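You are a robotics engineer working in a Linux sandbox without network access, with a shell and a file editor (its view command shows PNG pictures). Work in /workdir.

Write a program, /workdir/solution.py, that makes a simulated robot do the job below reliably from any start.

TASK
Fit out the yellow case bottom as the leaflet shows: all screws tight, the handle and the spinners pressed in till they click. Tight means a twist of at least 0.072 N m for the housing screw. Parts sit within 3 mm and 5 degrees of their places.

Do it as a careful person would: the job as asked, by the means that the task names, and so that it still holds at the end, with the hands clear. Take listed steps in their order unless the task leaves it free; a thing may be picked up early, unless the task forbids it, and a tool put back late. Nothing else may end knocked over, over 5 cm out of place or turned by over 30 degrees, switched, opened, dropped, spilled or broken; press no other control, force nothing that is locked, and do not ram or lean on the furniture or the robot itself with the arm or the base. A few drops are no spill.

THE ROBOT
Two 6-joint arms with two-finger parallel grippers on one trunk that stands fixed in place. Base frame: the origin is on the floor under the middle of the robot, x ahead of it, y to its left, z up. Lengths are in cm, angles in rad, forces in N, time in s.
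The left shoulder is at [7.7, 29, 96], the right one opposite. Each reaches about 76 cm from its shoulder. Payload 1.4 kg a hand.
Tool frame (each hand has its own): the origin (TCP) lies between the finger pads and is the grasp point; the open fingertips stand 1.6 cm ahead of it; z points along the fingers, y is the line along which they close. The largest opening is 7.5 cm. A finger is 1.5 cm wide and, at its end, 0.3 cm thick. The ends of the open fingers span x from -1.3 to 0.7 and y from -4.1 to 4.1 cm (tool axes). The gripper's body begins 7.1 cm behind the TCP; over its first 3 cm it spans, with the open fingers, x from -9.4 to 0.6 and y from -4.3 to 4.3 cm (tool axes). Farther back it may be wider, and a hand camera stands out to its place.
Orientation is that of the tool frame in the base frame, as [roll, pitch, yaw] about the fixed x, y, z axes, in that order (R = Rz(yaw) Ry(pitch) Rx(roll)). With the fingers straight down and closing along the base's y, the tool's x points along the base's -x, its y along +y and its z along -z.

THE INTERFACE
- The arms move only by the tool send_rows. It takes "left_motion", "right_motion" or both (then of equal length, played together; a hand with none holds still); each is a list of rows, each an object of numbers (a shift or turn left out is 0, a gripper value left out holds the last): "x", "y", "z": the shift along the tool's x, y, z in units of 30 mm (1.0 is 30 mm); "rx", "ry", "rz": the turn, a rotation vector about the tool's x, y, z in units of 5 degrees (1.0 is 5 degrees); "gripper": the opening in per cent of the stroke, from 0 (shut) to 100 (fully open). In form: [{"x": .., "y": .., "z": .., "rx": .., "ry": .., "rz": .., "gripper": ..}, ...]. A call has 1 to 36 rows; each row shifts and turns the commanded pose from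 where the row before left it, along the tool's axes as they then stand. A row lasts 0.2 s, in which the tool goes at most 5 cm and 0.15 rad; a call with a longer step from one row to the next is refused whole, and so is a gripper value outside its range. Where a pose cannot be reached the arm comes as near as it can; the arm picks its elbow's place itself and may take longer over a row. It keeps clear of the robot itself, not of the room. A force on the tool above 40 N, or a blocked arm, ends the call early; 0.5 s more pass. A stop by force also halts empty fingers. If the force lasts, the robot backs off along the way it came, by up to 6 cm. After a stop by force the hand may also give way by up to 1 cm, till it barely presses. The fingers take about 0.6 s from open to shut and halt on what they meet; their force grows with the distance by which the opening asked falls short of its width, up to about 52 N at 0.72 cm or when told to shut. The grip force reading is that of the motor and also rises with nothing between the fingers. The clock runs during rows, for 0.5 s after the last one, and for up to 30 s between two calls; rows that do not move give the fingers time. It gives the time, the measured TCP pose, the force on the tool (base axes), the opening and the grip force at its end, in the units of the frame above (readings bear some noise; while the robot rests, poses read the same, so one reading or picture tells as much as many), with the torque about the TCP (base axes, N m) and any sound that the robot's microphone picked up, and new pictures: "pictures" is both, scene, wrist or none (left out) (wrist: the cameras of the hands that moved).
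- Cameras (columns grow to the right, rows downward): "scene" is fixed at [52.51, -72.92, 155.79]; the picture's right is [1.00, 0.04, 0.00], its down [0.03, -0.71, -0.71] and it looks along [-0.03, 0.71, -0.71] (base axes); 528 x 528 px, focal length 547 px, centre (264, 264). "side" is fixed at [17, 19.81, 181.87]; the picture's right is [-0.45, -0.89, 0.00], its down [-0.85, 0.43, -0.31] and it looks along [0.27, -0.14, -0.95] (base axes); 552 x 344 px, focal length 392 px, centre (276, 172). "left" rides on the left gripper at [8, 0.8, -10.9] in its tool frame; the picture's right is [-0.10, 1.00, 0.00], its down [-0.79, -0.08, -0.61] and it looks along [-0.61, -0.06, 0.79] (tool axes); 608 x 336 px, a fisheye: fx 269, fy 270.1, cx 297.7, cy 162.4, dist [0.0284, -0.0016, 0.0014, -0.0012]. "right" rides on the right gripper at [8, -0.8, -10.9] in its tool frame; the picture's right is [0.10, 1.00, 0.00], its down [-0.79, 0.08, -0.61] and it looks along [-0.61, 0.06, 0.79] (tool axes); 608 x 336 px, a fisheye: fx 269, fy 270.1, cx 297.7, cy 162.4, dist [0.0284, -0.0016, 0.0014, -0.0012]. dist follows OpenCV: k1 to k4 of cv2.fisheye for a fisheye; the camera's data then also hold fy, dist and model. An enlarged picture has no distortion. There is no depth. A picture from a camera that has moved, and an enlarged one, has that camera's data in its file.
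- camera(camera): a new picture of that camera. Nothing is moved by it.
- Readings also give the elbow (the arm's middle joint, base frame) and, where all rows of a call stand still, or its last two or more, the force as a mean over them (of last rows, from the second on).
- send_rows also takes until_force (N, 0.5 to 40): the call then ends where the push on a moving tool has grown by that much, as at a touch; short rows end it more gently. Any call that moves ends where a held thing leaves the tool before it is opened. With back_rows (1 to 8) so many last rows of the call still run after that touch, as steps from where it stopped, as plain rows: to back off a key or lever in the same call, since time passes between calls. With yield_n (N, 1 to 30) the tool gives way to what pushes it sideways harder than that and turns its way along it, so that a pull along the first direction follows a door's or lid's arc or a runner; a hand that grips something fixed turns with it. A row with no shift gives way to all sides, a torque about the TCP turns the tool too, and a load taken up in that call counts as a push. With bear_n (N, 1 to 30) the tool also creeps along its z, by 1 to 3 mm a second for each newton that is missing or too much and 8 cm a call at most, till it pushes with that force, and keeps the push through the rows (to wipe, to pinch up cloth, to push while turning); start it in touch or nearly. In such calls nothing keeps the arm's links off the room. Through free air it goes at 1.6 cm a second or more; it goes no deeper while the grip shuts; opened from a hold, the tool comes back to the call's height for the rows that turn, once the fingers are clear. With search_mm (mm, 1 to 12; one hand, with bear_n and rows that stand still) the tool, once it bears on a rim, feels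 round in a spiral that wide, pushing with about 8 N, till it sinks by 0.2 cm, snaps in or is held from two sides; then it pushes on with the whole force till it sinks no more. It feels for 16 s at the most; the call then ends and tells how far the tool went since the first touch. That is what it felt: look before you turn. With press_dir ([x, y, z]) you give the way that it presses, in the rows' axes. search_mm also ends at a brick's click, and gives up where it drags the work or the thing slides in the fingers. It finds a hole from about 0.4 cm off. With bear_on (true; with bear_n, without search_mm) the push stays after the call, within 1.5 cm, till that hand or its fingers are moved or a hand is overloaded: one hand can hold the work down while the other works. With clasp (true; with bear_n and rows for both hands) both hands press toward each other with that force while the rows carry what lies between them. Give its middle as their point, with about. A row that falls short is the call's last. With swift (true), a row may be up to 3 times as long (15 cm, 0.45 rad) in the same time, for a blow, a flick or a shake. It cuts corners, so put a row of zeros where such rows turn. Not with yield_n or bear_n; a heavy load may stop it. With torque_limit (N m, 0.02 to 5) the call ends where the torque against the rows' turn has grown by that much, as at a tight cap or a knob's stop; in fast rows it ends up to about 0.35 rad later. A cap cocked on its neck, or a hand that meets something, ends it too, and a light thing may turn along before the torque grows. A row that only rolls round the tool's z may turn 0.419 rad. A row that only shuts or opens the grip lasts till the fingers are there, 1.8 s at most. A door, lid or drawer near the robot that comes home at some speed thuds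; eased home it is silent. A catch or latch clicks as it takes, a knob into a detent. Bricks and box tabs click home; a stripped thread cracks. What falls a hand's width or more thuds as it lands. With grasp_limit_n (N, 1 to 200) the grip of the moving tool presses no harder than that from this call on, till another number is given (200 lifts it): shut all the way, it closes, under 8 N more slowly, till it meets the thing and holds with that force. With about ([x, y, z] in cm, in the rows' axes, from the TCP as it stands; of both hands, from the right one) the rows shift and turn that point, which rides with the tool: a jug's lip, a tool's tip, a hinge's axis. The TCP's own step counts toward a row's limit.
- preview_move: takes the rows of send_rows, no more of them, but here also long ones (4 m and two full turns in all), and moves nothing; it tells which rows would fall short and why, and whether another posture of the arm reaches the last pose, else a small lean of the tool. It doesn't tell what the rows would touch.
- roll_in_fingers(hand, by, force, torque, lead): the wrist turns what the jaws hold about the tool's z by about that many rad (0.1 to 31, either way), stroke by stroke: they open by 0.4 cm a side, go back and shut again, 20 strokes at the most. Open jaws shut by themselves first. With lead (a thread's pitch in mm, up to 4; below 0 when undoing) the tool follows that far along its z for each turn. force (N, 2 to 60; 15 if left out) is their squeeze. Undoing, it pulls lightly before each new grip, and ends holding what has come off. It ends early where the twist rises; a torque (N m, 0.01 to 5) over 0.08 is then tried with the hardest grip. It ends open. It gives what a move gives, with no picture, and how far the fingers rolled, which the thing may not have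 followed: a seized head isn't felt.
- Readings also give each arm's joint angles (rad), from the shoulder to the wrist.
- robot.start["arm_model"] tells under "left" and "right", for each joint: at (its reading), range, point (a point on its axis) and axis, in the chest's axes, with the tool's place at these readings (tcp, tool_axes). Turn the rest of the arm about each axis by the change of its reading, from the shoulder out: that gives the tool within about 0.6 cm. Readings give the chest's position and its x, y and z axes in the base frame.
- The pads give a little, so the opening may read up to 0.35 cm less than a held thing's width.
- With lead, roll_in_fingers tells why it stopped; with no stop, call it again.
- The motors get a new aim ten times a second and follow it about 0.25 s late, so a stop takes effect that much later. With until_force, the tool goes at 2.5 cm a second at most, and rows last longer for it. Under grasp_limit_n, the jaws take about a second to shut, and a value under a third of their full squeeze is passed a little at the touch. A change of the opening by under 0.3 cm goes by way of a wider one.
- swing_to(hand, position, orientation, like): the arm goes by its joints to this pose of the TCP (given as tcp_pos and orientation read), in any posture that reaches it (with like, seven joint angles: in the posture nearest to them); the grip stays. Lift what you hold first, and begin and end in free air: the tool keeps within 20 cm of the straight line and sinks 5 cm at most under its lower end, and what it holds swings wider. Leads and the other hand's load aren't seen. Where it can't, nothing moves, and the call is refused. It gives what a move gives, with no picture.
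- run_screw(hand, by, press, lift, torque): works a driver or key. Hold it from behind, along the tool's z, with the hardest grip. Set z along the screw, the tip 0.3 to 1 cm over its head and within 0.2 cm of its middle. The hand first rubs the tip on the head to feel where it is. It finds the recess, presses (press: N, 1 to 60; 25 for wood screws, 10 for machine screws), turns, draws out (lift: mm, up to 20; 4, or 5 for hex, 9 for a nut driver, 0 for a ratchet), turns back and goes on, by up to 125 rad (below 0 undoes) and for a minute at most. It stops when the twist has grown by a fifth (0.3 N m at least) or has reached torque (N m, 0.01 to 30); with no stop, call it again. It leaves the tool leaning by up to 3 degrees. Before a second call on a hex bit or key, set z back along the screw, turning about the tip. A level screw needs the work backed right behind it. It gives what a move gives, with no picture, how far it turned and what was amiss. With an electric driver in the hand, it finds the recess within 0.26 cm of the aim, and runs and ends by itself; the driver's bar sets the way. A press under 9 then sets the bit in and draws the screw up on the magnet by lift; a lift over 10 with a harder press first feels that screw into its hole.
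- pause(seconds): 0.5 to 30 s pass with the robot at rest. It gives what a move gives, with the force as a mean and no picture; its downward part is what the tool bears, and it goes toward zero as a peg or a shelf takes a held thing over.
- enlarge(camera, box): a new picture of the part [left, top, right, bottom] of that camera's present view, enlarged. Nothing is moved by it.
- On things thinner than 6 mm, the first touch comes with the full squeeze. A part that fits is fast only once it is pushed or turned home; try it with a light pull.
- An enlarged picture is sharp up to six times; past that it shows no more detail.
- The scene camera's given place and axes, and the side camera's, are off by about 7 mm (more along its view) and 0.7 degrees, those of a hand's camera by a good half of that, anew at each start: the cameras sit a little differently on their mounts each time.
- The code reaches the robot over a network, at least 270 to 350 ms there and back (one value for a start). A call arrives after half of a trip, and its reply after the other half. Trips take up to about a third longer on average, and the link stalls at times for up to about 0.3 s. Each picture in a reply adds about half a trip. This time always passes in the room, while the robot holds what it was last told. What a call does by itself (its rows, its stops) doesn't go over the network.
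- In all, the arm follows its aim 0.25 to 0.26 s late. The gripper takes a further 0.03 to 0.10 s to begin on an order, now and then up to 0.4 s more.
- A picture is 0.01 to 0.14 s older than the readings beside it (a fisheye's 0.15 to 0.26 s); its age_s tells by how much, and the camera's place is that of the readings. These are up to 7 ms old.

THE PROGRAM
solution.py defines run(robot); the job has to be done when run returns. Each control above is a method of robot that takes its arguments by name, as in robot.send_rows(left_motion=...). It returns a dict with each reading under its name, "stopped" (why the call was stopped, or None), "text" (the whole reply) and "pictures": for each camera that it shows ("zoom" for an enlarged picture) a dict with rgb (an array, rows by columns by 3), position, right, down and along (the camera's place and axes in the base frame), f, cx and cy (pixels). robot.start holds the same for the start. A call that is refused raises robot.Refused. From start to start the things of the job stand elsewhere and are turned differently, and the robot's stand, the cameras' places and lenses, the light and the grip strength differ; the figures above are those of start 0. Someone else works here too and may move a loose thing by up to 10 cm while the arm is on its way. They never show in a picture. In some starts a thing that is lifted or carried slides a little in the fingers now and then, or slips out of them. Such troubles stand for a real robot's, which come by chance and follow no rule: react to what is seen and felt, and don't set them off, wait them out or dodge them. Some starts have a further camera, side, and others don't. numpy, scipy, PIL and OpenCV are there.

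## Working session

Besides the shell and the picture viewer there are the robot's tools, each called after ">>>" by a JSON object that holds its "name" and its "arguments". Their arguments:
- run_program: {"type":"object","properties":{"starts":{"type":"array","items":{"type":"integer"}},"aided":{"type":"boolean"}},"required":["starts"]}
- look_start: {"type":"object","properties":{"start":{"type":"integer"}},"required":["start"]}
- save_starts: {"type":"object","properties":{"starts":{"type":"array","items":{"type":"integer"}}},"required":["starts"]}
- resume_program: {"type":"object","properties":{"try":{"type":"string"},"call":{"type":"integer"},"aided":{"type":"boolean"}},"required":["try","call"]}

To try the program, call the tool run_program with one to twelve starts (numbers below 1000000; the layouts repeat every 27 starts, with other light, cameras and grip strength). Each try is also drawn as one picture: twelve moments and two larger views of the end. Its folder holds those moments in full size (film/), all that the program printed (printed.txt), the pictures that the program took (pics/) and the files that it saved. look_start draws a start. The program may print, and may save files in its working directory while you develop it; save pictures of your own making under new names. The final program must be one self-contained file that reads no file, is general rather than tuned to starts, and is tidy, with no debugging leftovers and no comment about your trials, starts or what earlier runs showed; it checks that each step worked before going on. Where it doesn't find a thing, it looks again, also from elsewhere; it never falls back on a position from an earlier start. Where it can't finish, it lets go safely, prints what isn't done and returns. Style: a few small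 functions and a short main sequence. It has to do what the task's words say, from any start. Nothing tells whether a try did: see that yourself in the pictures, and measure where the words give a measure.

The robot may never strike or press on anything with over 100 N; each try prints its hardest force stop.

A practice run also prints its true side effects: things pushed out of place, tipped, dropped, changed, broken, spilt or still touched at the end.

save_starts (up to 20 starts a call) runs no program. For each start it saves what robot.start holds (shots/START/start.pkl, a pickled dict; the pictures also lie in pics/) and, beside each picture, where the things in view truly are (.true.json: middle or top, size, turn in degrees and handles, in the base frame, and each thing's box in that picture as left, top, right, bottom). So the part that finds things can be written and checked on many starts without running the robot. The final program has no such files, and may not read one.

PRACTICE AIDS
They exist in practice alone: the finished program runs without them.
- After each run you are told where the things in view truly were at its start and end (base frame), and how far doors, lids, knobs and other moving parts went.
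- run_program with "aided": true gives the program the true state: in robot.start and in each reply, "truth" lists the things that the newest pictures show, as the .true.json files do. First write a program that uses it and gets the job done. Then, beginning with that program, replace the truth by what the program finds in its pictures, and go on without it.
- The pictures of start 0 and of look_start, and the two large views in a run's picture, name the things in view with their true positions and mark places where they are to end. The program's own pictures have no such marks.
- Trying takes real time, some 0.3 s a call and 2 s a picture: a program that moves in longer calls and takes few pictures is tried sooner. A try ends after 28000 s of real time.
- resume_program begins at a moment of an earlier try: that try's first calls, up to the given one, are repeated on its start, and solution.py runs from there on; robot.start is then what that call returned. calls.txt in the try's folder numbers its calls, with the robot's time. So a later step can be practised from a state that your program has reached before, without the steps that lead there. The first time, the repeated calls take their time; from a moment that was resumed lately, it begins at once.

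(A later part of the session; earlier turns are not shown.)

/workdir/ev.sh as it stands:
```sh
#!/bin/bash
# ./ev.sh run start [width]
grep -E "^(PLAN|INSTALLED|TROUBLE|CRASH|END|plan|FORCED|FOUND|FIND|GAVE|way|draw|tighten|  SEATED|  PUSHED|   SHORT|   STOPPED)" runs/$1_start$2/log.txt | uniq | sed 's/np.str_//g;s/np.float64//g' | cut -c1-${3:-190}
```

>>> {"name": "run_program", "arguments": {"starts": [17,18,19,20,21,22,23,24,25,26,82,89]}}

```text
start 17: the program ran to its end; ended at 4418 s after 1979 calls; force stops 0; side effects: none; picture: runs/040_start17/film.png
truly, at the start (base frame, cm): case bottom middle [55.8, 2.6, 76.6], turned -97.0 degrees; swivel bush middle [45.4, -20.6, 75.2], turned -84.0 degrees; swivel bush middle [45.8, -24.5, 75.2], turned -84.0 degrees; wheel housing middle [49.5, 27.3, 75.1], turned -91.0 degrees; wheel housing middle [53.7, 39.1, 75.1], turned 80.0 degrees; swivel bush middle [46.2, -28.5, 75.2], turned -84.0 degrees; wheel housing middle [62.1, 27.6, 75.1], turned -104.0 degrees; swivel bush middle [46.6, -32.5, 75.2], turned -84.0 degrees; wheel housing middle [73.4, 36.1, 75.1], turned 109.0 degrees; twin spinner middle [52.3, -23.5, 78.3], turned -84.0 degrees; twin spinner middle [53.3, -32.4, 78.3], turned -84.0 degrees; twin spinner middle [61.3, -22.5, 78.3], turned -84.0 degrees; twin spinner middle [62.2, -31.4, 78.3], turned -84.0 degrees; grab handle middle [38.9, 33.8, 75.6], turned -93.0 degrees; cross screwdriver middle [37.6, 8.6, 75.5], turned -78.0 degrees; bush rack middle [46.0, -26.5, 74.6], turned -84.0 degrees
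truly, at the end (base frame, cm): case bottom middle [56.0, 1.7, 76.6], turned -92.0 degrees; swivel bush middle [62.7, 14.8, 80.6], turned -56.0 degrees; swivel bush middle [61.9, -11.8, 80.6], turned -73.0 degrees; wheel housing middle [50.3, 13.7, 79.9], turned 88.0 degrees; wheel housing middle [62.7, 13.3, 79.9], turned 88.0 degrees; swivel bush middle [49.4, -11.4, 80.6], turned -56.0 degrees; wheel housing middle [62.0, -10.3, 79.9], turned -92.0 degrees; swivel bush middle [50.3, 15.2, 80.6], turned -58.0 degrees; wheel housing middle [49.4, -10.0, 79.9], turned -92.0 degrees; housing screw middle [62.5, 10.9, 78.9], turned -117.0 degrees; twin spinner middle [50.3, 16.5, 83.6], turned 89.0 degrees; housing screw middle [50.1, 11.3, 78.9], turned -145.0 degrees; twin spinner middle [62.7, 16.1, 83.6], turned 89.0 degrees; housing screw middle [49.6, -7.5, 78.9], turned 157.0 degrees; twin spinner middle [61.9, -13.1, 83.6], turned -92.0 degrees; housing screw middle [62.0, -7.9, 78.9], turned 137.0 degrees
Setback with a screw: a screw doesn't get tight
Setback with a screw: a screw doesn't get tight
Done: housings, screws, handle, bushes and spinners are fitted.

start 18: the program ran to its end; ended at 4310 s after 1908 calls; force stops 0; side effects: none; picture: runs/040_start18/film.png
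truly, at the start (base frame, cm): case bottom middle [54.8, -9.1, 76.6], turned -95.0 degrees; swivel bush middle [44.5, -33.3, 75.2], turned -88.0 degrees; swivel bush middle [44.6, -37.3, 75.2], turned -88.0 degrees; wheel housing middle [47.4, 16.8, 75.1], turned -97.0 degrees; wheel housing middle [48.0, 31.9, 75.1], turned 68.0 degrees; swivel bush middle [44.8, -41.3, 75.2], turned -88.0 degrees; wheel housing middle [60.4, 18.3, 75.1], turned -76.0 degrees; swivel bush middle [44.9, -45.3, 75.2], turned -88.0 degrees; wheel housing middle [58.9, 31.7, 75.1], turned 58.0 degrees; housing screw middle [36.7, -30.7, 75.2], turned -91.0 degrees; twin spinner middle [54.9, -32.4, 78.3], turned -92.0 degrees; housing screw middle [36.6, -34.7, 75.2], turned -91.0 degrees; twin spinner middle [54.7, -41.4, 78.3], turned -92.0 degrees; housing screw middle [36.5, -38.7, 75.2], turned -91.0 degrees; twin spinner middle [63.9, -32.7, 78.3], turned -92.0 degrees; housing screw middle [36.5, -42.7, 75.2], turned -91.0 degrees
truly, at the end (base frame, cm): case bottom middle [55.2, -9.3, 76.6], turned -95.0 degrees; swivel bush middle [62.6, 3.4, 80.6], turned -47.0 degrees; swivel bush middle [50.2, 4.5, 80.6], turned -24.0 degrees; wheel housing middle [60.3, -21.7, 79.9], turned -96.0 degrees; wheel housing middle [62.5, 1.9, 79.9], turned 85.0 degrees; swivel bush middle [60.1, -23.1, 80.6], turned -48.0 degrees; wheel housing middle [47.9, -20.4, 79.9], turned -95.0 degrees; swivel bush middle [47.7, -21.9, 80.6], turned -47.0 degrees; wheel housing middle [50.1, 3.1, 79.9], turned 85.0 degrees; housing screw middle [49.9, 0.6, 78.9], turned -175.0 degrees; twin spinner middle [50.4, 5.9, 83.6], turned 84.0 degrees; housing screw middle [60.5, -19.2, 78.9], turned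 117.0 degrees; twin spinner middle [62.8, 4.7, 83.6], turned 85.0 degrees; housing screw middle [48.1, -18.1, 78.9], turned -180.0 degrees; twin spinner middle [60.0, -24.4, 83.6], turned -96.0 degrees; housing screw middle [62.2, -0.5, 78.9], turned 118.0 degrees
Setback with a screw: the screw isn't where it was
Setback with a screw: the screw isn't between the fingers
Setback with a bush: the bush doesn't go home
Setback with a bush: the bush doesn't go home
Setback with a bush: the bush doesn't go home
Setback with a bush: the bush rack isn't where it was
Setback with a spinner: the case isn't where it was
Setback with a spinner: the case isn't where it was
Setback with a spinner: the case isn't where it was
Done: housings, screws, handle, bushes and spinners are fitted.

start 19: the program ran to its end; ended at 4049 s after 1801 calls; force stops 0; side effects: none; picture: runs/040_start19/film.png
truly, at the start (base frame, cm): case bottom middle [55.0, 0.8, 76.6], turned -85.0 degrees; swivel bush middle [46.0, -21.0, 75.2], turned -90.0 degrees; swivel bush middle [46.0, -25.0, 75.2], turned -90.0 degrees; wheel housing middle [51.7, 26.3, 75.1], turned -69.0 degrees; wheel housing middle [47.3, 37.0, 75.1], turned 93.0 degrees; swivel bush middle [46.0, -29.0, 75.2], turned -90.0 degrees; wheel housing middle [62.5, 29.3, 75.1], turned -80.0 degrees; swivel bush middle [46.0, -33.0, 75.2], turned -90.0 degrees; wheel housing middle [61.7, 38.9, 75.1], turned 93.0 degrees; twin spinner middle [51.8, -27.2, 78.3], turned -91.0 degrees; twin spinner middle [51.6, -36.2, 78.3], turned -91.0 degrees; twin spinner middle [60.8, -27.4, 78.3], turned -91.0 degrees; twin spinner middle [60.6, -36.4, 78.3], turned -91.0 degrees; grab handle middle [38.9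, 32.8, 75.6], turned -101.0 degrees; cross screwdriver middle [39.0, 9.3, 75.5], turned -87.0 degrees; screw rack middle [41.0, -30.8, 74.6], turned -92.0 degrees
truly, at the end (base frame, cm): case bottom middle [55.0, 1.3, 76.6], turned -87.0 degrees; swivel bush middle [60.5, 14.9, 80.6], turned -88.0 degrees; swivel bush middle [48.1, 14.2, 80.6], turned 1.0 degrees; wheel housing middle [61.9, -10.2, 79.9], turned -87.0 degrees; wheel housing middle [60.6, 13.5, 79.9], turned 93.0 degrees; swivel bush middle [62.0, -11.6, 80.6], turned -91.0 degrees; wheel housing middle [49.4, -10.9, 79.9], turned -87.0 degrees; swivel bush middle [49.5, -12.3, 80.6], turned -51.0 degrees; wheel housing middle [48.2, 12.7, 79.9], turned 93.0 degrees; twin spinner middle [48.1, 15.5, 83.6], turned 93.0 degrees; housing screw middle [48.3, 10.4, 78.9], turned 151.0 degrees; twin spinner middle [60.5, 16.3, 83.6], turned 93.0 degrees; housing screw middle [61.7, -7.7, 78.9], turned -151.0 degrees; twin spinner middle [49.6, -13.7, 83.6], turned -87.0 degrees; housing screw middle [49.4, -8.4, 78.9], turned 169.0 degrees; twin spinner middle [62.1, -13.0, 83.6], turned -87.0 degrees
Setback with a housing: the housing isn't where it was
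Setback with a screw: stopped in row 7 (left hand): the held thing left the tool; the commanded pose is now the measured one
Setback with a screw: the screw isn't where it was
Setback with a screw: the screw doesn't go in
Setback with a screw: there is no place for what the hand holds
Setback with a bush: the bush doesn't go home
Done: housings, screws, handle, bushes and spinners are fitted.

start 20: the program ran to its end; ended at 4136 s after 1724 calls; force stops 0; side effects: none; picture: runs/040_start20/film.png
truly, at the start (base frame, cm): case bottom middle [57.0, 4.4, 76.6], turned -92.0 degrees; swivel bush middle [45.9, -23.8, 75.2], turned -94.0 degrees; swivel bush middle [45.7, -27.7, 75.2], turned -94.0 degrees; wheel housing middle [49.3, 28.9, 75.1], turned -91.0 degrees; wheel housing middle [49.9, 38.5, 75.1], turned 96.0 degrees; swivel bush middle [45.4, -31.7, 75.2], turned -94.0 degrees; wheel housing middle [62.3, 30.0, 75.1], turned -112.0 degrees; swivel bush middle [45.1, -35.7, 75.2], turned -94.0 degrees; wheel housing middle [65.3, 41.9, 75.1], turned 60.0 degrees; twin spinner middle [52.2, -24.5, 78.3], turned -69.0 degrees; twin spinner middle [55.5, -32.9, 78.3], turned -69.0 degrees; twin spinner middle [60.6, -21.3, 78.3], turned -69.0 degrees; twin spinner middle [63.9, -29.7, 78.3], turned -69.0 degrees; grab handle middle [38.5, 28.9, 75.6], turned -109.0 degrees; cross screwdriver middle [37.9, -0.1, 75.5], turned -87.0 degrees; bush rack middle [45.5, -29.7, 74.6], turned -94.0 degrees
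truly, at the end (base frame, cm): case bottom middle [55.5, 4.2, 76.6], turned -91.0 degrees; swivel bush middle [61.9, 17.4, 80.6], turned -115.0 degrees; swivel bush middle [49.0, -9.0, 80.6], turned -22.0 degrees; wheel housing middle [49.5, 16.2, 79.9], turned 89.0 degrees; wheel housing middle [61.9, 16.0, 79.9], turned 89.0 degrees; swivel bush middle [61.5, -9.2, 80.6], turned -82.0 degrees; wheel housing middle [61.6, -7.7, 79.9], turned -91.0 degrees; swivel bush middle [49.5, 17.6, 80.6], turned -67.0 degrees; wheel housing middle [49.0, -7.5, 79.9], turned -91.0 degrees; housing screw middle [61.8, 13.5, 78.9], turned -152.0 degrees; twin spinner middle [61.9, 18.8, 83.6], turned 89.0 degrees; housing screw middle [49.4, 13.7, 78.9], turned -173.0 degrees; twin spinner middle [49.5, 19.0, 83.6], turned 89.0 degrees; housing screw middle [61.5, -5.3, 78.9], turned -160.0 degrees; twin spinner middle [61.5, -10.5, 83.6], turned -91.0 degrees; housing screw middle [49.1, -5.1, 78.9], turned -153.0 degrees
Setback with a housing: stopped in row 11 (right hand): the held thing left the tool; the commanded pose is now the measured one
Setback with a screw: a screw doesn't get tight
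Done: housings, screws, handle, bushes and spinners are fitted.

start 21: the program ran to its end; ended at 4701 s after 2004 calls; force stops 1, the hardest at 40 N; side effects: none; picture: runs/040_start21/film.png
truly, at the start (base frame, cm): case bottom middle [56.1, 3.3, 76.6], turned -88.0 degrees; swivel bush middle [47.0, -22.4, 75.2], turned -93.0 degrees; swivel bush middle [46.8, -26.4, 75.2], turned -93.0 degrees; wheel housing middle [53.7, 27.4, 75.1], turned -78.0 degrees; wheel housing middle [48.1, 37.9, 75.1], turned 81.0 degrees; swivel bush middle [46.6, -30.4, 75.2], turned -93.0 degrees; wheel housing middle [63.6, 26.2, 75.1], turned -91.0 degrees; swivel bush middle [46.4, -34.4, 75.2], turned -93.0 degrees; wheel housing middle [65.5, 40.6, 75.1], turned 72.0 degrees; twin spinner middle [54.6, -22.5, 78.3], turned -100.0 degrees; twin spinner middle [52.9, -31.3, 78.3], turned -100.0 degrees; housing screw middle [40.0, -25.0, 75.2], turned -81.0 degrees; twin spinner middle [63.4, -24.1, 78.3], turned -100.0 degrees; housing screw middle [40.6, -28.9, 75.2], turned -81.0 degrees; twin spinner middle [61.8, -32.9, 78.3], turned -100.0 degrees; grab handle middle [40.7, 32.3, 75.6], turned -99.0 degrees
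truly, at the end (base frame, cm): case bottom middle [58.0, 3.4, 76.6], turned -86.0 degrees; swivel bush middle [63.3, 17.1, 80.6], turned -83.0 degrees; swivel bush middle [65.1, -9.5, 80.6], turned -41.0 degrees; wheel housing middle [65.0, -8.0, 79.9], turned -86.0 degrees; wheel housing middle [63.4, 15.6, 79.9], turned 94.0 degrees; swivel bush middle [57.7, -6.2, 78.8], turned -147.0 degrees; wheel housing middle [52.5, -8.8, 79.9], turned -86.0 degrees; swivel bush middle [50.9, 16.3, 80.6], turned -61.0 degrees; wheel housing middle [51.0, 14.9, 79.9], turned 94.0 degrees; housing screw middle [63.6, 13.2, 78.9], turned -176.0 degrees; twin spinner middle [50.8, 17.6, 83.6], turned 94.0 degrees; housing screw middle [64.8, -5.6, 78.9], turned -156.0 degrees; twin spinner middle [63.2, 18.4, 83.6], turned 93.0 degrees; housing screw middle [52.4, -6.4, 78.9], turned -180.0 degrees; twin spinner middle [52.7, -11.6, 83.6], turned -86.0 degrees; housing screw middle [51.2, 12.4, 78.9], turned 165.0 degrees
Setback with a screw: a screw doesn't get tight
Setback with a spinner: the spinner rack isn't where it was
Setback with a spinner: the spinner isn't where it was
Done: housings, screws, handle, bushes and spinners are fitted.

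start 22: the program ran to its end; ended at 3861 s after 1662 calls; force stops 0; side effects: none; picture: runs/040_start22/film.png
truly, at the start (base frame, cm): case bottom middle [55.4, 1.0, 76.6], turned -86.0 degrees; swivel bush middle [44.9, -22.7, 75.2], turned -87.0 degrees; swivel bush middle [45.1, -26.7, 75.2], turned -87.0 degrees; wheel housing middle [47.4, 25.6, 75.1], turned -100.0 degrees; wheel housing middle [51.8, 42.9, 75.1], turned 67.0 degrees; swivel bush middle [45.3, -30.7, 75.2], turned -87.0 degrees; wheel housing middle [58.8, 25.4, 75.1], turned -68.0 degrees; swivel bush middle [45.5, -34.7, 75.2], turned -87.0 degrees; wheel housing middle [73.3, 29.9, 75.1], turned 111.0 degrees; housing screw middle [36.6, -14.8, 75.2], turned -92.0 degrees; twin spinner middle [52.3, -30.7, 78.3], turned -64.0 degrees; housing screw middle [36.4, -18.8, 75.2], turned -92.0 degrees; twin spinner middle [56.3, -38.7, 78.3], turned -64.0 degrees; housing screw middle [36.3, -22.8, 75.2], turned -92.0 degrees; twin spinner middle [60.4, -26.7, 78.3], turned -64.0 degrees; housing screw middle [36.1, -26.8, 75.2], turned -92.0 degrees
truly, at the end (base frame, cm): case bottom middle [56.3, 1.1, 76.6], turned -86.0 degrees; swivel bush middle [61.5, 14.8, 80.6], turned -64.0 degrees; swivel bush middle [63.5, -11.7, 80.6], turned -48.0 degrees; wheel housing middle [49.2, 12.5, 79.9], turned 94.0 degrees; wheel housing middle [50.9, -11.1, 79.9], turned -86.0 degrees; swivel bush middle [51.0, -12.5, 80.6], turned -69.0 degrees; wheel housing middle [63.4, -10.2, 79.9], turned -86.0 degrees; swivel bush middle [49.0, 13.9, 80.6], turned -72.0 degrees; wheel housing middle [61.6, 13.4, 79.9], turned 94.0 degrees; housing screw middle [61.8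, 10.9, 78.9], turned 143.0 degrees; twin spinner middle [61.4, 16.2, 83.6], turned 94.0 degrees; housing screw middle [49.4, 10.0, 78.9], turned 175.0 degrees; twin spinner middle [49.0, 15.3, 83.6], turned 94.0 degrees; housing screw middle [50.8, -8.7, 78.9], turned 119.0 degrees; twin spinner middle [63.6, -13.0, 83.6], turned -86.0 degrees; housing screw middle [63.2, -7.8, 78.9], turned 134.0 degrees
Setback with a housing: stopped in row 11 (left hand): the held thing left the tool; the commanded pose is now the measured one
Setback with a housing: the housing isn't where it was
Done: housings, screws, handle, bushes and spinners are fitted.

start 23: the program ran to its end; ended at 3768 s after 1670 calls; force stops 0; side effects: none; picture: runs/040_start23/film.png
truly, at the start (base frame, cm): case bottom middle [56.3, -0.3, 76.6], turned -90.0 degrees; swivel bush middle [47.2, -22.8, 75.2], turned -101.0 degrees; swivel bush middle [46.5, -26.7, 75.2], turned -101.0 degrees; wheel housing middle [51.5, 24.2, 75.1], turned -99.0 degrees; wheel housing middle [49.3, 37.2, 75.1], turned 109.0 degrees; swivel bush middle [45.7, -30.7, 75.2], turned -101.0 degrees; wheel housing middle [63.6, 25.7, 75.1], turned -115.0 degrees; swivel bush middle [45.0, -34.6, 75.2], turned -101.0 degrees; wheel housing middle [64.1, 37.0, 75.1], turned 72.0 degrees; twin spinner middle [57.6, -28.5, 78.3], turned -105.0 degrees; twin spinner middle [55.3, -37.2, 78.3], turned -105.0 degrees; twin spinner middle [66.3, -30.8, 78.3], turned -105.0 degrees; twin spinner middle [64.1, -39.5, 78.3], turned -105.0 degrees; grab handle middle [40.6, 31.2, 75.6], turned -107.0 degrees; cross screwdriver middle [36.9, 8.7, 75.5], turned -87.0 degrees; bush rack middle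 [46.1, -28.7, 74.6], turned -101.0 degrees
truly, at the end (base frame, cm): case bottom middle [56.8, -0.9, 76.6], turned -90.0 degrees; swivel bush middle [50.5, -14.2, 80.6], turned -114.0 degrees; wheel housing middle [63.0, -12.6, 79.9], turned -90.0 degrees; wheel housing middle [63.1, 11.0, 79.9], turned 90.0 degrees; swivel bush middle [50.6, 12.5, 80.6], turned -72.0 degrees; wheel housing middle [50.5, -12.7, 79.9], turned -90.0 degrees; swivel bush middle [63.1, 12.4, 80.6], turned -27.0 degrees; wheel housing middle [50.6, 11.0, 79.9], turned 90.0 degrees; twin spinner middle [50.6, 13.8, 83.6], turned 90.0 degrees; housing screw middle [50.7, 8.5, 78.9], turned -178.0 degrees; twin spinner middle [63.1, 13.8, 83.6], turned 90.0 degrees; housing screw middle [50.6, -10.3, 78.9], turned 136.0 degrees; twin spinner middle [50.5, -15.5, 83.6], turned -90.0 degrees; housing screw middle [63.0, -10.3, 78.9], turned 132.0 degrees; twin spinner middle [63.0, -15.4, 83.6], turned -90.0 degrees; grab handle middle [56.8, -0.9, 79.7], turned 90.0 degrees
Done: housings, screws, handle, bushes and spinners are fitted.

start 24: the program ran to its end; ended at 3387 s after 1465 calls; force stops 0; side effects: none; picture: runs/040_start24/film.png
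truly, at the start (base frame, cm): case bottom middle [56.0, 3.7, 76.6], turned -88.0 degrees; swivel bush middle [44.4, -21.0, 75.2], turned -85.0 degrees; swivel bush middle [44.7, -25.0, 75.2], turned -85.0 degrees; wheel housing middle [48.1, 27.1, 75.1], turned -66.0 degrees; wheel housing middle [48.7, 38.7, 75.1], turned 83.0 degrees; swivel bush middle [45.0, -29.0, 75.2], turned -85.0 degrees; wheel housing middle [64.4, 29.6, 75.1], turned -79.0 degrees; swivel bush middle [45.4, -33.0, 75.2], turned -85.0 degrees; wheel housing middle [71.1, 40.1, 75.1], turned 111.0 degrees; twin spinner middle [52.5, -24.4, 78.3], turned -95.0 degrees; twin spinner middle [51.7, -33.4, 78.3], turned -95.0 degrees; twin spinner middle [61.5, -25.2, 78.3], turned -95.0 degrees; twin spinner middle [60.6, -34.2, 78.3], turned -95.0 degrees; grab handle middle [39.1, 36.9, 75.6], turned -99.0 degrees; cross screwdriver middle [39.6, 12.0, 75.5], turned -93.0 degrees; bush rack middle [44.9, -27.0, 74.6], turned -85.0 degrees
truly, at the end (base frame, cm): case bottom middle [56.2, 4.2, 76.6], turned -88.0 degrees; swivel bush middle [62.0, 17.7, 80.6], turned -48.0 degrees; swivel bush middle [49.5, 17.3, 80.6], turned -71.0 degrees; wheel housing middle [49.6, 15.8, 79.9], turned 92.0 degrees; wheel housing middle [62.1, 16.3, 79.9], turned 92.0 degrees; swivel bush middle [62.9, -8.8, 80.6], turned -62.0 degrees; wheel housing middle [62.8, -7.4, 79.9], turned -88.0 degrees; swivel bush middle [50.4, -9.3, 80.6], turned -89.0 degrees; wheel housing middle [50.4, -7.8, 79.9], turned -88.0 degrees; housing screw middle [62.1, 13.8, 78.9], turned 174.0 degrees; twin spinner middle [49.5, 18.6, 83.6], turned 91.0 degrees; housing screw middle [49.7, 13.4, 78.9], turned -155.0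 degrees; twin spinner middle [62.0, 19.1, 83.6], turned 92.0 degrees; housing screw middle [50.4, -5.4, 78.9], turned -177.0 degrees; twin spinner middle [50.5, -10.6, 83.6], turned -88.0 degrees; housing screw middle [62.7, -5.0, 78.9], turned 152.0 degrees
Done: housings, screws, handle, bushes and spinners are fitted.

start 25: the program ran to its end; ended at 576 s after 230 calls; force stops 0; side effects: none; picture: runs/040_start25/film.png
truly, at the start (base frame, cm): case bottom middle [48.7, 27.9, 76.6], turned -90.0 degrees; swivel bush middle [39.0, 3.9, 75.2], turned -78.0 degrees; swivel bush middle [39.8, 0.0, 75.2], turned -78.0 degrees; wheel housing middle [48.1, 51.8, 75.1], turned -78.0 degrees; wheel housing middle [45.3, 62.1, 75.1], turned 105.0 degrees; swivel bush middle [40.7, -3.9, 75.2], turned -78.0 degrees; wheel housing middle [56.2, 50.6, 75.1], turned -90.0 degrees; swivel bush middle [41.5, -7.8, 75.2], turned -78.0 degrees; wheel housing middle [70.1, 53.6, 75.1], turned 88.0 degrees; housing screw middle [33.1, 9.7, 75.2], turned -94.0 degrees; twin spinner middle [50.9, -6.3, 78.3], turned -56.0 degrees; housing screw middle [32.8, 5.7, 75.2], turned -94.0 degrees; twin spinner middle [55.9, -13.8, 78.3], turned -56.0 degrees; housing screw middle [32.5, 1.7, 75.2], turned -94.0 degrees; twin spinner middle [58.4, -1.3, 78.3], turned -56.0 degrees; housing screw middle [32.2, -2.2, 75.2], turned -94.0 degrees
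truly, at the end (base frame, cm): case bottom middle [48.7, 27.9, 76.6], turned -90.0 degrees; swivel bush middle [39.0, 3.9, 75.2], turned -78.0 degrees; swivel bush middle [39.8, 0.0, 75.2], turned -78.0 degrees; wheel housing middle [48.1, 51.8, 75.1], turned -78.0 degrees; wheel housing middle [45.3, 62.1, 75.1], turned 105.0 degrees; swivel bush middle [40.7, -3.9, 75.2], turned -78.0 degrees; wheel housing middle [56.2, 50.6, 75.1], turned -90.0 degrees; swivel bush middle [41.5, -7.8, 75.2], turned -78.0 degrees; wheel housing middle [70.1, 53.6, 75.1], turned 88.0 degrees; housing screw middle [33.1, 9.7, 75.2], turned -94.0 degrees; twin spinner middle [50.9, -6.3, 78.3], turned -56.0 degrees; housing screw middle [32.8, 5.7, 75.2], turned -94.0 degrees; twin spinner middle [55.9, -13.8, 78.3], turned -56.0 degrees; housing screw middle [32.5, 1.7, 75.2], turned -94.0 degrees; twin spinner middle [58.4, -1.3, 78.3], turned -56.0 degrees; housing screw middle [32.2, -2.2, 75.2], turned -94.0 degrees
Looking again: not found on the table: {'handle': 1, 'screwdriver': 1}
Looking again: not found on the table: {'handle': 1, 'screwdriver': 1}
Not done: not found on the table: {'handle': 1, 'screwdriver': 1}. Still to fit: {'housing': 4, 'handle': 1, 'screw': 4, 'bush': 4, 'spinner': 4}

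start 26: the program ran to its end; ended at 3996 s after 1841 calls; force stops 0; side effects: none; picture: runs/040_start26/film.png
truly, at the start (base frame, cm): case bottom middle [55.4, 3.3, 76.6], turned -95.0 degrees; swivel bush middle [44.4, -23.8, 75.2], turned -87.0 degrees; swivel bush middle [44.6, -27.8, 75.2], turned -87.0 degrees; wheel housing middle [53.8, 27.3, 75.1], turned -95.0 degrees; wheel housing middle [49.3, 39.3, 75.1], turned 102.0 degrees; swivel bush middle [44.8, -31.8, 75.2], turned -87.0 degrees; wheel housing middle [65.6, 27.4, 75.1], turned -86.0 degrees; swivel bush middle [45.0, -35.8, 75.2], turned -87.0 degrees; wheel housing middle [74.7, 30.8, 75.1], turned 120.0 degrees; housing screw middle [36.2, -23.7, 75.2], turned -84.0 degrees; twin spinner middle [55.0, -22.9, 78.3], turned -110.0 degrees; housing screw middle [36.7, -27.7, 75.2], turned -84.0 degrees; twin spinner middle [52.0, -31.4, 78.3], turned -110.0 degrees; housing screw middle [37.1, -31.6, 75.2], turned -84.0 degrees; twin spinner middle [63.5, -25.9, 78.3], turned -110.0 degrees; housing screw middle [37.5, -35.6, 75.2], turned -84.0 degrees
truly, at the end (base frame, cm): case bottom middle [55.7, 4.1, 76.6], turned -95.0 degrees; swivel bush middle [63.0, 16.8, 80.6], turned -53.0 degrees; swivel bush middle [60.8, -9.7, 80.6], turned -48.0 degrees; wheel housing middle [50.6, 16.3, 79.9], turned 85.0 degrees; wheel housing middle [62.9, 15.3, 79.9], turned 85.0 degrees; swivel bush middle [48.5, -8.7, 80.6], turned -59.0 degrees; wheel housing middle [61.0, -8.3, 79.9], turned -95.0 degrees; swivel bush middle [50.7, 17.8, 80.6], turned -77.0 degrees; wheel housing middle [48.6, -7.2, 79.9], turned -95.0 degrees; housing screw middle [62.7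, 12.9, 78.9], turned -160.0 degrees; twin spinner middle [50.9, 19.1, 83.6], turned 85.0 degrees; housing screw middle [48.8, -4.8, 78.9], turned -164.0 degrees; twin spinner middle [63.2, 18.1, 83.6], turned 85.0 degrees; housing screw middle [61.1, -5.8, 78.9], turned 167.0 degrees; twin spinner middle [48.4, -10.0, 83.6], turned -95.0 degrees; housing screw middle [50.4, 14.0, 78.9], turned 164.0 degrees
Done: housings, screws, handle, bushes and spinners are fitted.

start 82: the program ran to its end; ended at 3167 s after 1326 calls; force stops 0; side effects: none; picture: runs/040_start82/film.png
truly, at the start (base frame, cm): case bottom middle [57.4, 1.7, 76.6], turned -91.0 degrees; swivel bush middle [46.6, -19.9, 75.2], turned -86.0 degrees; swivel bush middle [46.9, -23.9, 75.2], turned -86.0 degrees; wheel housing middle [49.6, 27.5, 75.1], turned -90.0 degrees; wheel housing middle [53.4, 39.5, 75.1], turned 103.0 degrees; swivel bush middle [47.2, -27.9, 75.2], turned -86.0 degrees; wheel housing middle [59.4, 25.0, 75.1], turned -90.0 degrees; swivel bush middle [47.5, -31.8, 75.2], turned -86.0 degrees; wheel housing middle [71.5, 34.3, 75.1], turned 77.0 degrees; twin spinner middle [56.9, -26.5, 78.3], turned -107.0 degrees; twin spinner middle [54.2, -35.1, 78.3], turned -107.0 degrees; twin spinner middle [65.5, -29.2, 78.3], turned -107.0 degrees; twin spinner middle [62.8, -37.8, 78.3], turned -107.0 degrees; grab handle middle [40.9, 29.4, 75.6], turned -66.0 degrees; cross screwdriver middle [41.2, 7.7, 75.5], turned -86.0 degrees; screw rack middle [38.4, -28.4, 74.6], turned -104.0 degrees
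truly, at the end (base frame, cm): case bottom middle [51.3, 0.1, 78.0], turned -53.0 degrees; swivel bush middle [46.6, -19.9, 75.2], turned -86.0 degrees; swivel bush middle [46.9, -23.9, 75.2], turned -86.0 degrees; wheel housing middle [39.3, 5.5, 82.3], turned 127.0 degrees; wheel housing middle [49.3, 13.0, 82.3], turned 127.0 degrees; swivel bush middle [47.2, -27.9, 75.2], turned -86.0 degrees; wheel housing middle [63.5, -5.8, 80.3], turned -53.0 degrees; swivel bush middle [47.5, -31.8, 75.2], turned -86.0 degrees; wheel housing middle [53.7, -13.3, 80.3], turned -53.0 degrees; housing screw middle [50.7, 11.1, 81.1], turned -125.0 degrees; twin spinner middle [56.9, -26.5, 78.3], turned -107.0 degrees; housing screw middle [40.8, 3.6, 81.1], turned 133.0 degrees; twin spinner middle [54.2, -35.1, 78.3], turned -107.0 degrees; housing screw middle [52.1, -11.3, 79.9], turned -39.0 degrees; twin spinner middle [65.5, -29.2, 78.3], turned -107.0 degrees; housing screw middle [62.0, -3.8, 79.5], turned -164.0 degrees
Setback with a screw: the case isn't where it was
Setback with a screw: the case isn't where it was
Setback with a screw: the case isn't where it was
Setback with a screw: the case isn't where it was
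Setback with a screw: the case isn't where it was
Setback with a screw: the case is not to be found
Setback with a screw: the case is not to be found
Not done: a screw could not be fitted. Still to fit: {'housing': 0, 'handle': 1, 'screw': np.int64(1), 'bush': 4, 'spinner': 4}

start 89: the program ran to its end; ended at 4001 s after 1740 calls; force stops 0; side effects: none; picture: runs/040_start89/film.png
truly, at the start (base frame, cm): case bottom middle [56.9, 1.0, 76.6], turned -90.0 degrees; swivel bush middle [46.0, -21.0, 75.2], turned -90.0 degrees; swivel bush middle [46.0, -25.0, 75.2], turned -90.0 degrees; wheel housing middle [46.5, 24.4, 75.1], turned -90.0 degrees; wheel housing middle [47.8, 36.3, 75.1], turned 101.0 degrees; swivel bush middle [46.0, -29.0, 75.2], turned -90.0 degrees; wheel housing middle [57.9, 29.9, 75.1], turned -79.0 degrees; swivel bush middle [46.0, -33.0, 75.2], turned -90.0 degrees; wheel housing middle [76.2, 28.8, 75.1], turned 114.0 degrees; housing screw middle [37.9, -25.2, 75.2], turned -76.0 degrees; twin spinner middle [53.1, -29.3, 78.3], turned -59.0 degrees; housing screw middle [38.9, -29.1, 75.2], turned -76.0 degrees; twin spinner middle [57.8, -36.9, 78.3], turned -59.0 degrees; housing screw middle [39.8, -32.9, 75.2], turned -76.0 degrees; twin spinner middle [60.8, -24.6, 78.3], turned -59.0 degrees; housing screw middle [40.8, -36.8, 75.2], turned -76.0 degrees
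truly, at the end (base frame, cm): case bottom middle [56.2, 3.0, 76.6], turned -86.0 degrees; swivel bush middle [61.3, 16.8, 80.6], turned -69.0 degrees; swivel bush middle [51.0, -10.6, 80.6], turned -51.0 degrees; wheel housing middle [49.1, 14.4, 79.9], turned 94.0 degrees; wheel housing middle [61.5, 15.3, 79.9], turned 94.0 degrees; swivel bush middle [63.4, -9.7, 80.6], turned -86.0 degrees; wheel housing middle [63.3, -8.3, 79.9], turned -86.0 degrees; swivel bush middle [48.9, 15.8, 80.6], turned -61.0 degrees; wheel housing middle [50.9, -9.2, 79.9], turned -86.0 degrees; housing screw middle [61.6, 12.9, 78.9], turned -156.0 degrees; twin spinner middle [61.3, 18.1, 83.6], turned 95.0 degrees; housing screw middle [50.7, -6.8, 78.9], turned -164.0 degrees; twin spinner middle [48.9, 17.2, 83.6], turned 94.0 degrees; housing screw middle [49.3, 11.9, 78.9], turned -171.0 degrees; twin spinner middle [63.5, -11.1, 83.6], turned -86.0 degrees; housing screw middle [63.1, -5.9, 78.9], turned -108.0 degrees
Done: housings, screws, handle, bushes and spinners are fitted.
```

```bash
cd /workdir; cp solution.py sol_040.py; ./ev.sh 040 82 170 | grep -v "^plan" | tail -32; grep -n "screw gap\|^tighten" runs/040_start82/log.txt | tail -24
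```

```text
tighten right tilt 42.00000000000001 [  5. -25.]
   STOPPED 2432.5 stopped in row 9 (right hand): the held thing left the tool; the commanded pose is now the measured one
   STOPPED 2490.6 stopped in row 10 (right hand): the held thing left the tool; the commanded pose is now the measured one
INSTALLED screw t 2502.4 setbacks 0
  SEATED screw over seat -0.19 seen -0.20 clicks 0
tighten right tilt 23.99999999999999 [115.  -5.]
   SHORT [('right hand out of reach, approached as far as the arm can', "row 1 (row 1: the arm can't take that pose from this posture; short by 0.0 cm and 0.087 rad)")] [
   SHORT [('right hand out of reach, approached as far as the arm can', "row 1 (row 1: the arm can't take that pose from this posture; short by 0.0 cm and 0.087 rad)")] [
   SHORT [('right hand out of reach, approached as far as the arm can', "row 1 (row 1: the arm can't take that pose from this posture; short by 0.0 cm and 0.087 rad)")] [
   SHORT [('right hand out of reach, approached as far as the arm can', "row 1 (row 1: the arm can't take that pose from this posture; short by 0.0 cm and 0.07 rad)")] [0
TROUBLE the case isn't where it was
FIND case [58.83  0.93 74.  ]
FOUND upright [50.8  -0.72 74.01] -53.681357329428955
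tighten right tilt 29.99999999999999 [ 60. -60.]
TROUBLE the case isn't where it was
FIND case [50.8  -0.72 74.01]
FOUND upright [50.61 -0.74 74.01] -54.69280239661152
tighten right tilt 27.00000000000001 [110. -10.]
TROUBLE the case isn't where it was
FIND case [50.61 -0.74 74.01]
FOUND upright [50.71 -0.71 74.01] -54.82630901576559
tighten right tilt 27.00000000000001 [110. -10.]
TROUBLE the case isn't where it was
FIND case [50.71 -0.71 74.01]
FOUND upright [50.74 -0.67 74.01] -54.86773369051039
tighten right tilt 29.99999999999999 [ 60. -60.]
TROUBLE the case isn't where it was
FIND case [50.74 -0.67 74.01]
TROUBLE the case is not to be found
FIND case [50.74 -0.67 74.01]
TROUBLE the case is not to be found
END 3166.6
983:  screw gap 0.23 turned 2.50 hard 0.00 creep [ 1.18 -0.11 -0.01  1.53]
999:  screw gap 0.19 turned 3.00 hard 0.00 creep [ 1.19 -0.12 -0.01  1.51]
1015:  screw gap 0.15 turned 3.50 hard 0.00 creep [ 1.26 -0.18 -0.03  1.49]
1031:  screw gap 0.11 turned 4.00 hard 0.00 creep [ 1.22 -0.27 -0.01  1.3 ]
1047:  screw gap 0.07 turned 4.50 hard 0.00 creep [ 1.21 -0.32 -0.02  1.36]
1059:  screw gap 0.05 turned 4.83 hard 0.33 creep [ 1.27 -0.42 -0.02  1.28]
1071:  screw gap 0.03 turned 5.17 hard 0.67 creep [ 1.07 -0.4   0.02  2.22]
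1083:  screw gap -0.04 turned 5.50 hard 1.00 creep [ 0.81 -0.52  0.15  2.29]
1091:  screw gap 0.03 turned 5.83 hard 1.33 creep [ 1.64 -0.41  0.14  1.71]
1104:  screw gap -0.00 turned 6.00 hard 1.50 creep [ 1.54 -0.39  0.16  1.11]
1121:  screw gap -0.03 turned 6.33 hard 1.83 creep [ 1.24 -0.4   0.03  2.61]
1131:  screw gap -0.06 turned 6.75 hard 2.25 creep [ 1.91 -0.33  0.2   2.04]
1147:  screw gap -0.05 turned 7.08 hard 2.58 creep [ 1.4  -0.32  0.06  2.77]
1155:  screw gap -0.03 turned 7.42 hard 2.92 creep [ 1.92 -0.38  0.16  1.44]
1209:tighten right tilt 23.99999999999999 [115.  -5.]
1213:  screw gap 0.53 turned 0.00 hard 0.00 creep [ 0.71 -0.29  0.19  0.05]
1228:  screw gap 0.48 turned 0.33 hard 0.00 creep [ 0.62 -0.15  0.07 -0.15]
1240:  screw gap 0.45 turned 0.67 hard 0.00 creep [ 0.7  -0.13  0.1  -0.17]
1255:  screw gap 0.40 turned 1.00 hard 0.00 creep [ 0.57 -0.16  0.12 -0.03]
1269:  screw gap 0.41 turned 1.33 hard 0.00 creep [ 0.77 -0.11  0.09 -0.02]
1286:tighten right tilt 29.99999999999999 [ 60. -60.]
1295:tighten right tilt 27.00000000000001 [110. -10.]
1303:tighten right tilt 27.00000000000001 [110. -10.]
1312:tighten right tilt 29.99999999999999 [ 60. -60.]
```

```bash
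cd /workdir; ./ev.sh 040 21 200 | awk '/INSTALLED handle/{p=1} p' ; grep -E "^found|TROUBLE" runs/040_start25/log.txt | head -14
```

```text
INSTALLED handle t 3649.5 setbacks 0
plan bush [ 45.86 -23.64  75.61] -> [63.64 15.85 81.44] housing goal left Hold tilt 48 tool z [ 0.57 -0.48 -0.67] [ 0.67 -0.34 -0.66] incline 0.00 cost 3.52
  SEATED bush over seat -0.02 seen -0.02 clicks 0
  PUSHED bush, seen over seat 0.05
INSTALLED bush t 3740.1 setbacks 0
plan bush [ 45.27 -35.56  76.62] -> [51.12 15.26 81.25] housing goal right Hold tilt 42 tool z [ 0.67  0.04 -0.74] [ 0.51  0.43 -0.74] incline -0.01 cost 3.02
  SEATED bush over seat 0.09 seen 0.09 clicks 0
  PUSHED bush, seen over seat 0.04
INSTALLED bush t 3845.8 setbacks 0
plan bush [ 45.62 -27.65  75.5 ] -> [ 64.89 -10.55  81.54] housing goal right Hold tilt 39 tool z [ 0.61 -0.18 -0.77] [ 0.59  0.22 -0.77] incline -0.01 cost 2.69
  SEATED bush over seat -0.29 seen -0.22 clicks 0
  PUSHED bush, seen over seat 0.02
INSTALLED bush t 3934.2 setbacks 0
plan bush [ 45.35 -31.63  75.6 ] -> [ 52.06 -11.34  81.29] housing goal right Hold tilt 27 tool z [ 0.44 -0.12 -0.89] [ 0.39  0.24 -0.89] incline -0.01 cost 1.66
  SEATED bush over seat -0.13 seen -0.09 clicks 0
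  PUSHED bush, seen over seat 0.03
INSTALLED bush t 4025.9 setbacks 0
plan spinner [ 51.83 -31.28  76.26] -> [ 52.03 -11.47  81.72] bush  right Hold tilt 24 tool z [-0.08 -0.37 -0.93] [ 0.19  0.36 -0.91] incline -0.00 cost 4.74
plan spinner [ 52.2  -11.43  81.76] -> [63.5  15.67 81.43] bush goal left Hold tilt 42 tool z [ 0.6  -0.31 -0.74] [ 0.67  0.02 -0.74] incline 0.00 cost 2.75
  SEATED spinner over seat -0.06 seen -0.06 clicks 1
INSTALLED spinner t 4169.8 setbacks 0
plan spinner [ 53.79 -22.23  76.18] -> [ 52.09 -11.18  81.83] bush  right Hold tilt 24 tool z [ 0.08  0.43 -0.9 ] [ 0.36 -0.18 -0.91] incline 0.00 cost 4.58
TROUBLE the spinner rack isn't where it was
FIND spinner rack [ 57.28 -27.55  73.92]
FOUND upright [ 57.4  -27.78  74.01] -101.51994029698658
plan spinner [ 53.89 -22.47  76.26] -> [ 52.09 -11.18  81.83] bush  right Hold tilt 24 tool z [ 0.09  0.43 -0.9 ] [ 0.36 -0.18 -0.91] incline 0.00 cost 5.17
plan spinner [ 51.99 -11.14  81.7 ] -> [50.83 15.44 81.49] bush goal left Hold tilt 39 tool z [ 0.56 -0.29 -0.78] [ 0.03 -0.63 -0.78] incline 0.00 cost 2.73
TROUBLE the spinner isn't where it was
FIND spinner [ 52.36 -11.54  81.83]
FOUND 2.42 [35.09 -1.83 76.51] lean 94 by None
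plan spinner [35.09 -1.83 76.51] -> [35.43 19.55 76.17] table  left AnyHold tilt 102 tool z [ 0.11 -0.1  -0.99] [ 0.15  0.15 -0.98] incline 0.01 cost 9.76
plan spinner [34.82 19.47 76.17] -> [50.78 15.41 81.26] bush goal left AnyHold tilt 54 tool z [-0.42 -0.42 -0.81] [ 0.8   0.03 -0.6 ] incline -0.00 cost 5.04
  SEATED spinner over seat -0.03 seen -0.04 clicks 1
INSTALLED spinner t 4541.4 setbacks 2
plan spinner [ 60.68 -32.96  76.18] -> [ 64.46 -10.75  81.43] bush goal right Hold tilt 42 tool z [ 0.66 -0.11 -0.74] [ 0.66  0.03 -0.75] incline 0.03 cost 2.78
  SEATED spinner over seat 0.04 seen 0.04 clicks 1
INSTALLED spinner t 4626.9 setbacks 0
plan spinner [ 62.61 -24.33  76.17] -> [ 51.7  -11.31  81.58] bush goal right Hold tilt 30 tool z [ 0.49 -0.08 -0.87] [ 0.5   0.01 -0.87] incline 0.02 cost 1.90
  SEATED spinner over seat 0.00 seen 0.01 clicks 1
INSTALLED spinner t 4691.4 setbacks 0
END 4701.1
found screw rack [31.76  3.82 73.88] 88.23140172254921
found bush rack [39.55 -1.3  73.59] -76.032448037945
found spinner rack [55.98 -5.18 73.22] -54.18212914106022
found housing [46.53 53.24 73.64] -76.9654232361225
found housing [54.6  52.12 73.72] -88.59107608035725
found housing [68.28 55.29 73.84] 91.62242614452379
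found housing [43.32 63.74 73.81] 106.74404537439092
TROUBLE not found on the table: {'handle': 1, 'screwdriver': 1}
found screw rack [31.74  3.77 73.82] -91.96820855896277
found bush rack [39.53 -1.39 73.54] 103.81968887942463
found spinner rack [55.95 -5.28 73.18] -54.313183102379284
found housing [54.69 51.99 73.74] -88.95637766495071
found housing [46.64 53.13 73.65] -77.16199822803189
found housing [68.37 55.11 73.88] 91.83388932623369
```

>>> {"name": "look_start", "arguments": {"start": 25}}

```text
t: 0.0
left_tcp_pos: [28.77, 26.97, 98.36]
left_orientation: [-3.133, 0.004, -3.142]
left_contact_force: [-0.3, 0.2, -0.3]
left_ft_torque: [-0.02, -0.02, -0.01]
left_width: 7.5
left_grip_force: 0.1
left_joint angles: [0.106, -0.002, 0.0, 1.812, 1.325, 1.562, 0.106]
left_elbow: [8.13, 29.75, 122.5]
right_tcp_pos: [31.17, -36.58, 98.05]
right_orientation: [-3.133, -0.009, 3.135]
right_contact_force: [0.4, 0.0, -0.4]
right_ft_torque: [0.01, -0.02, 0.02]
right_width: 7.48
right_grip_force: 0.0
right_joint angles: [-0.213, 0.124, 0.0, 1.695, 1.33, 1.581, -0.208]
right_elbow: [11.15, -30.96, 122.48]
chest position: [-0.01, -0.02, 95.99]
chest axes: [[1.0, -0.0004, 0.0], [0.0004, 1.0, 0.0], [0.0, 0.0, 1.0]]
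pictures: runs/041_start25/pics/000_scene.png, runs/041_start25/pics/000_right.png, runs/041_start25/pics/000_left.png, runs/041_start25/pics/000_side.png
```

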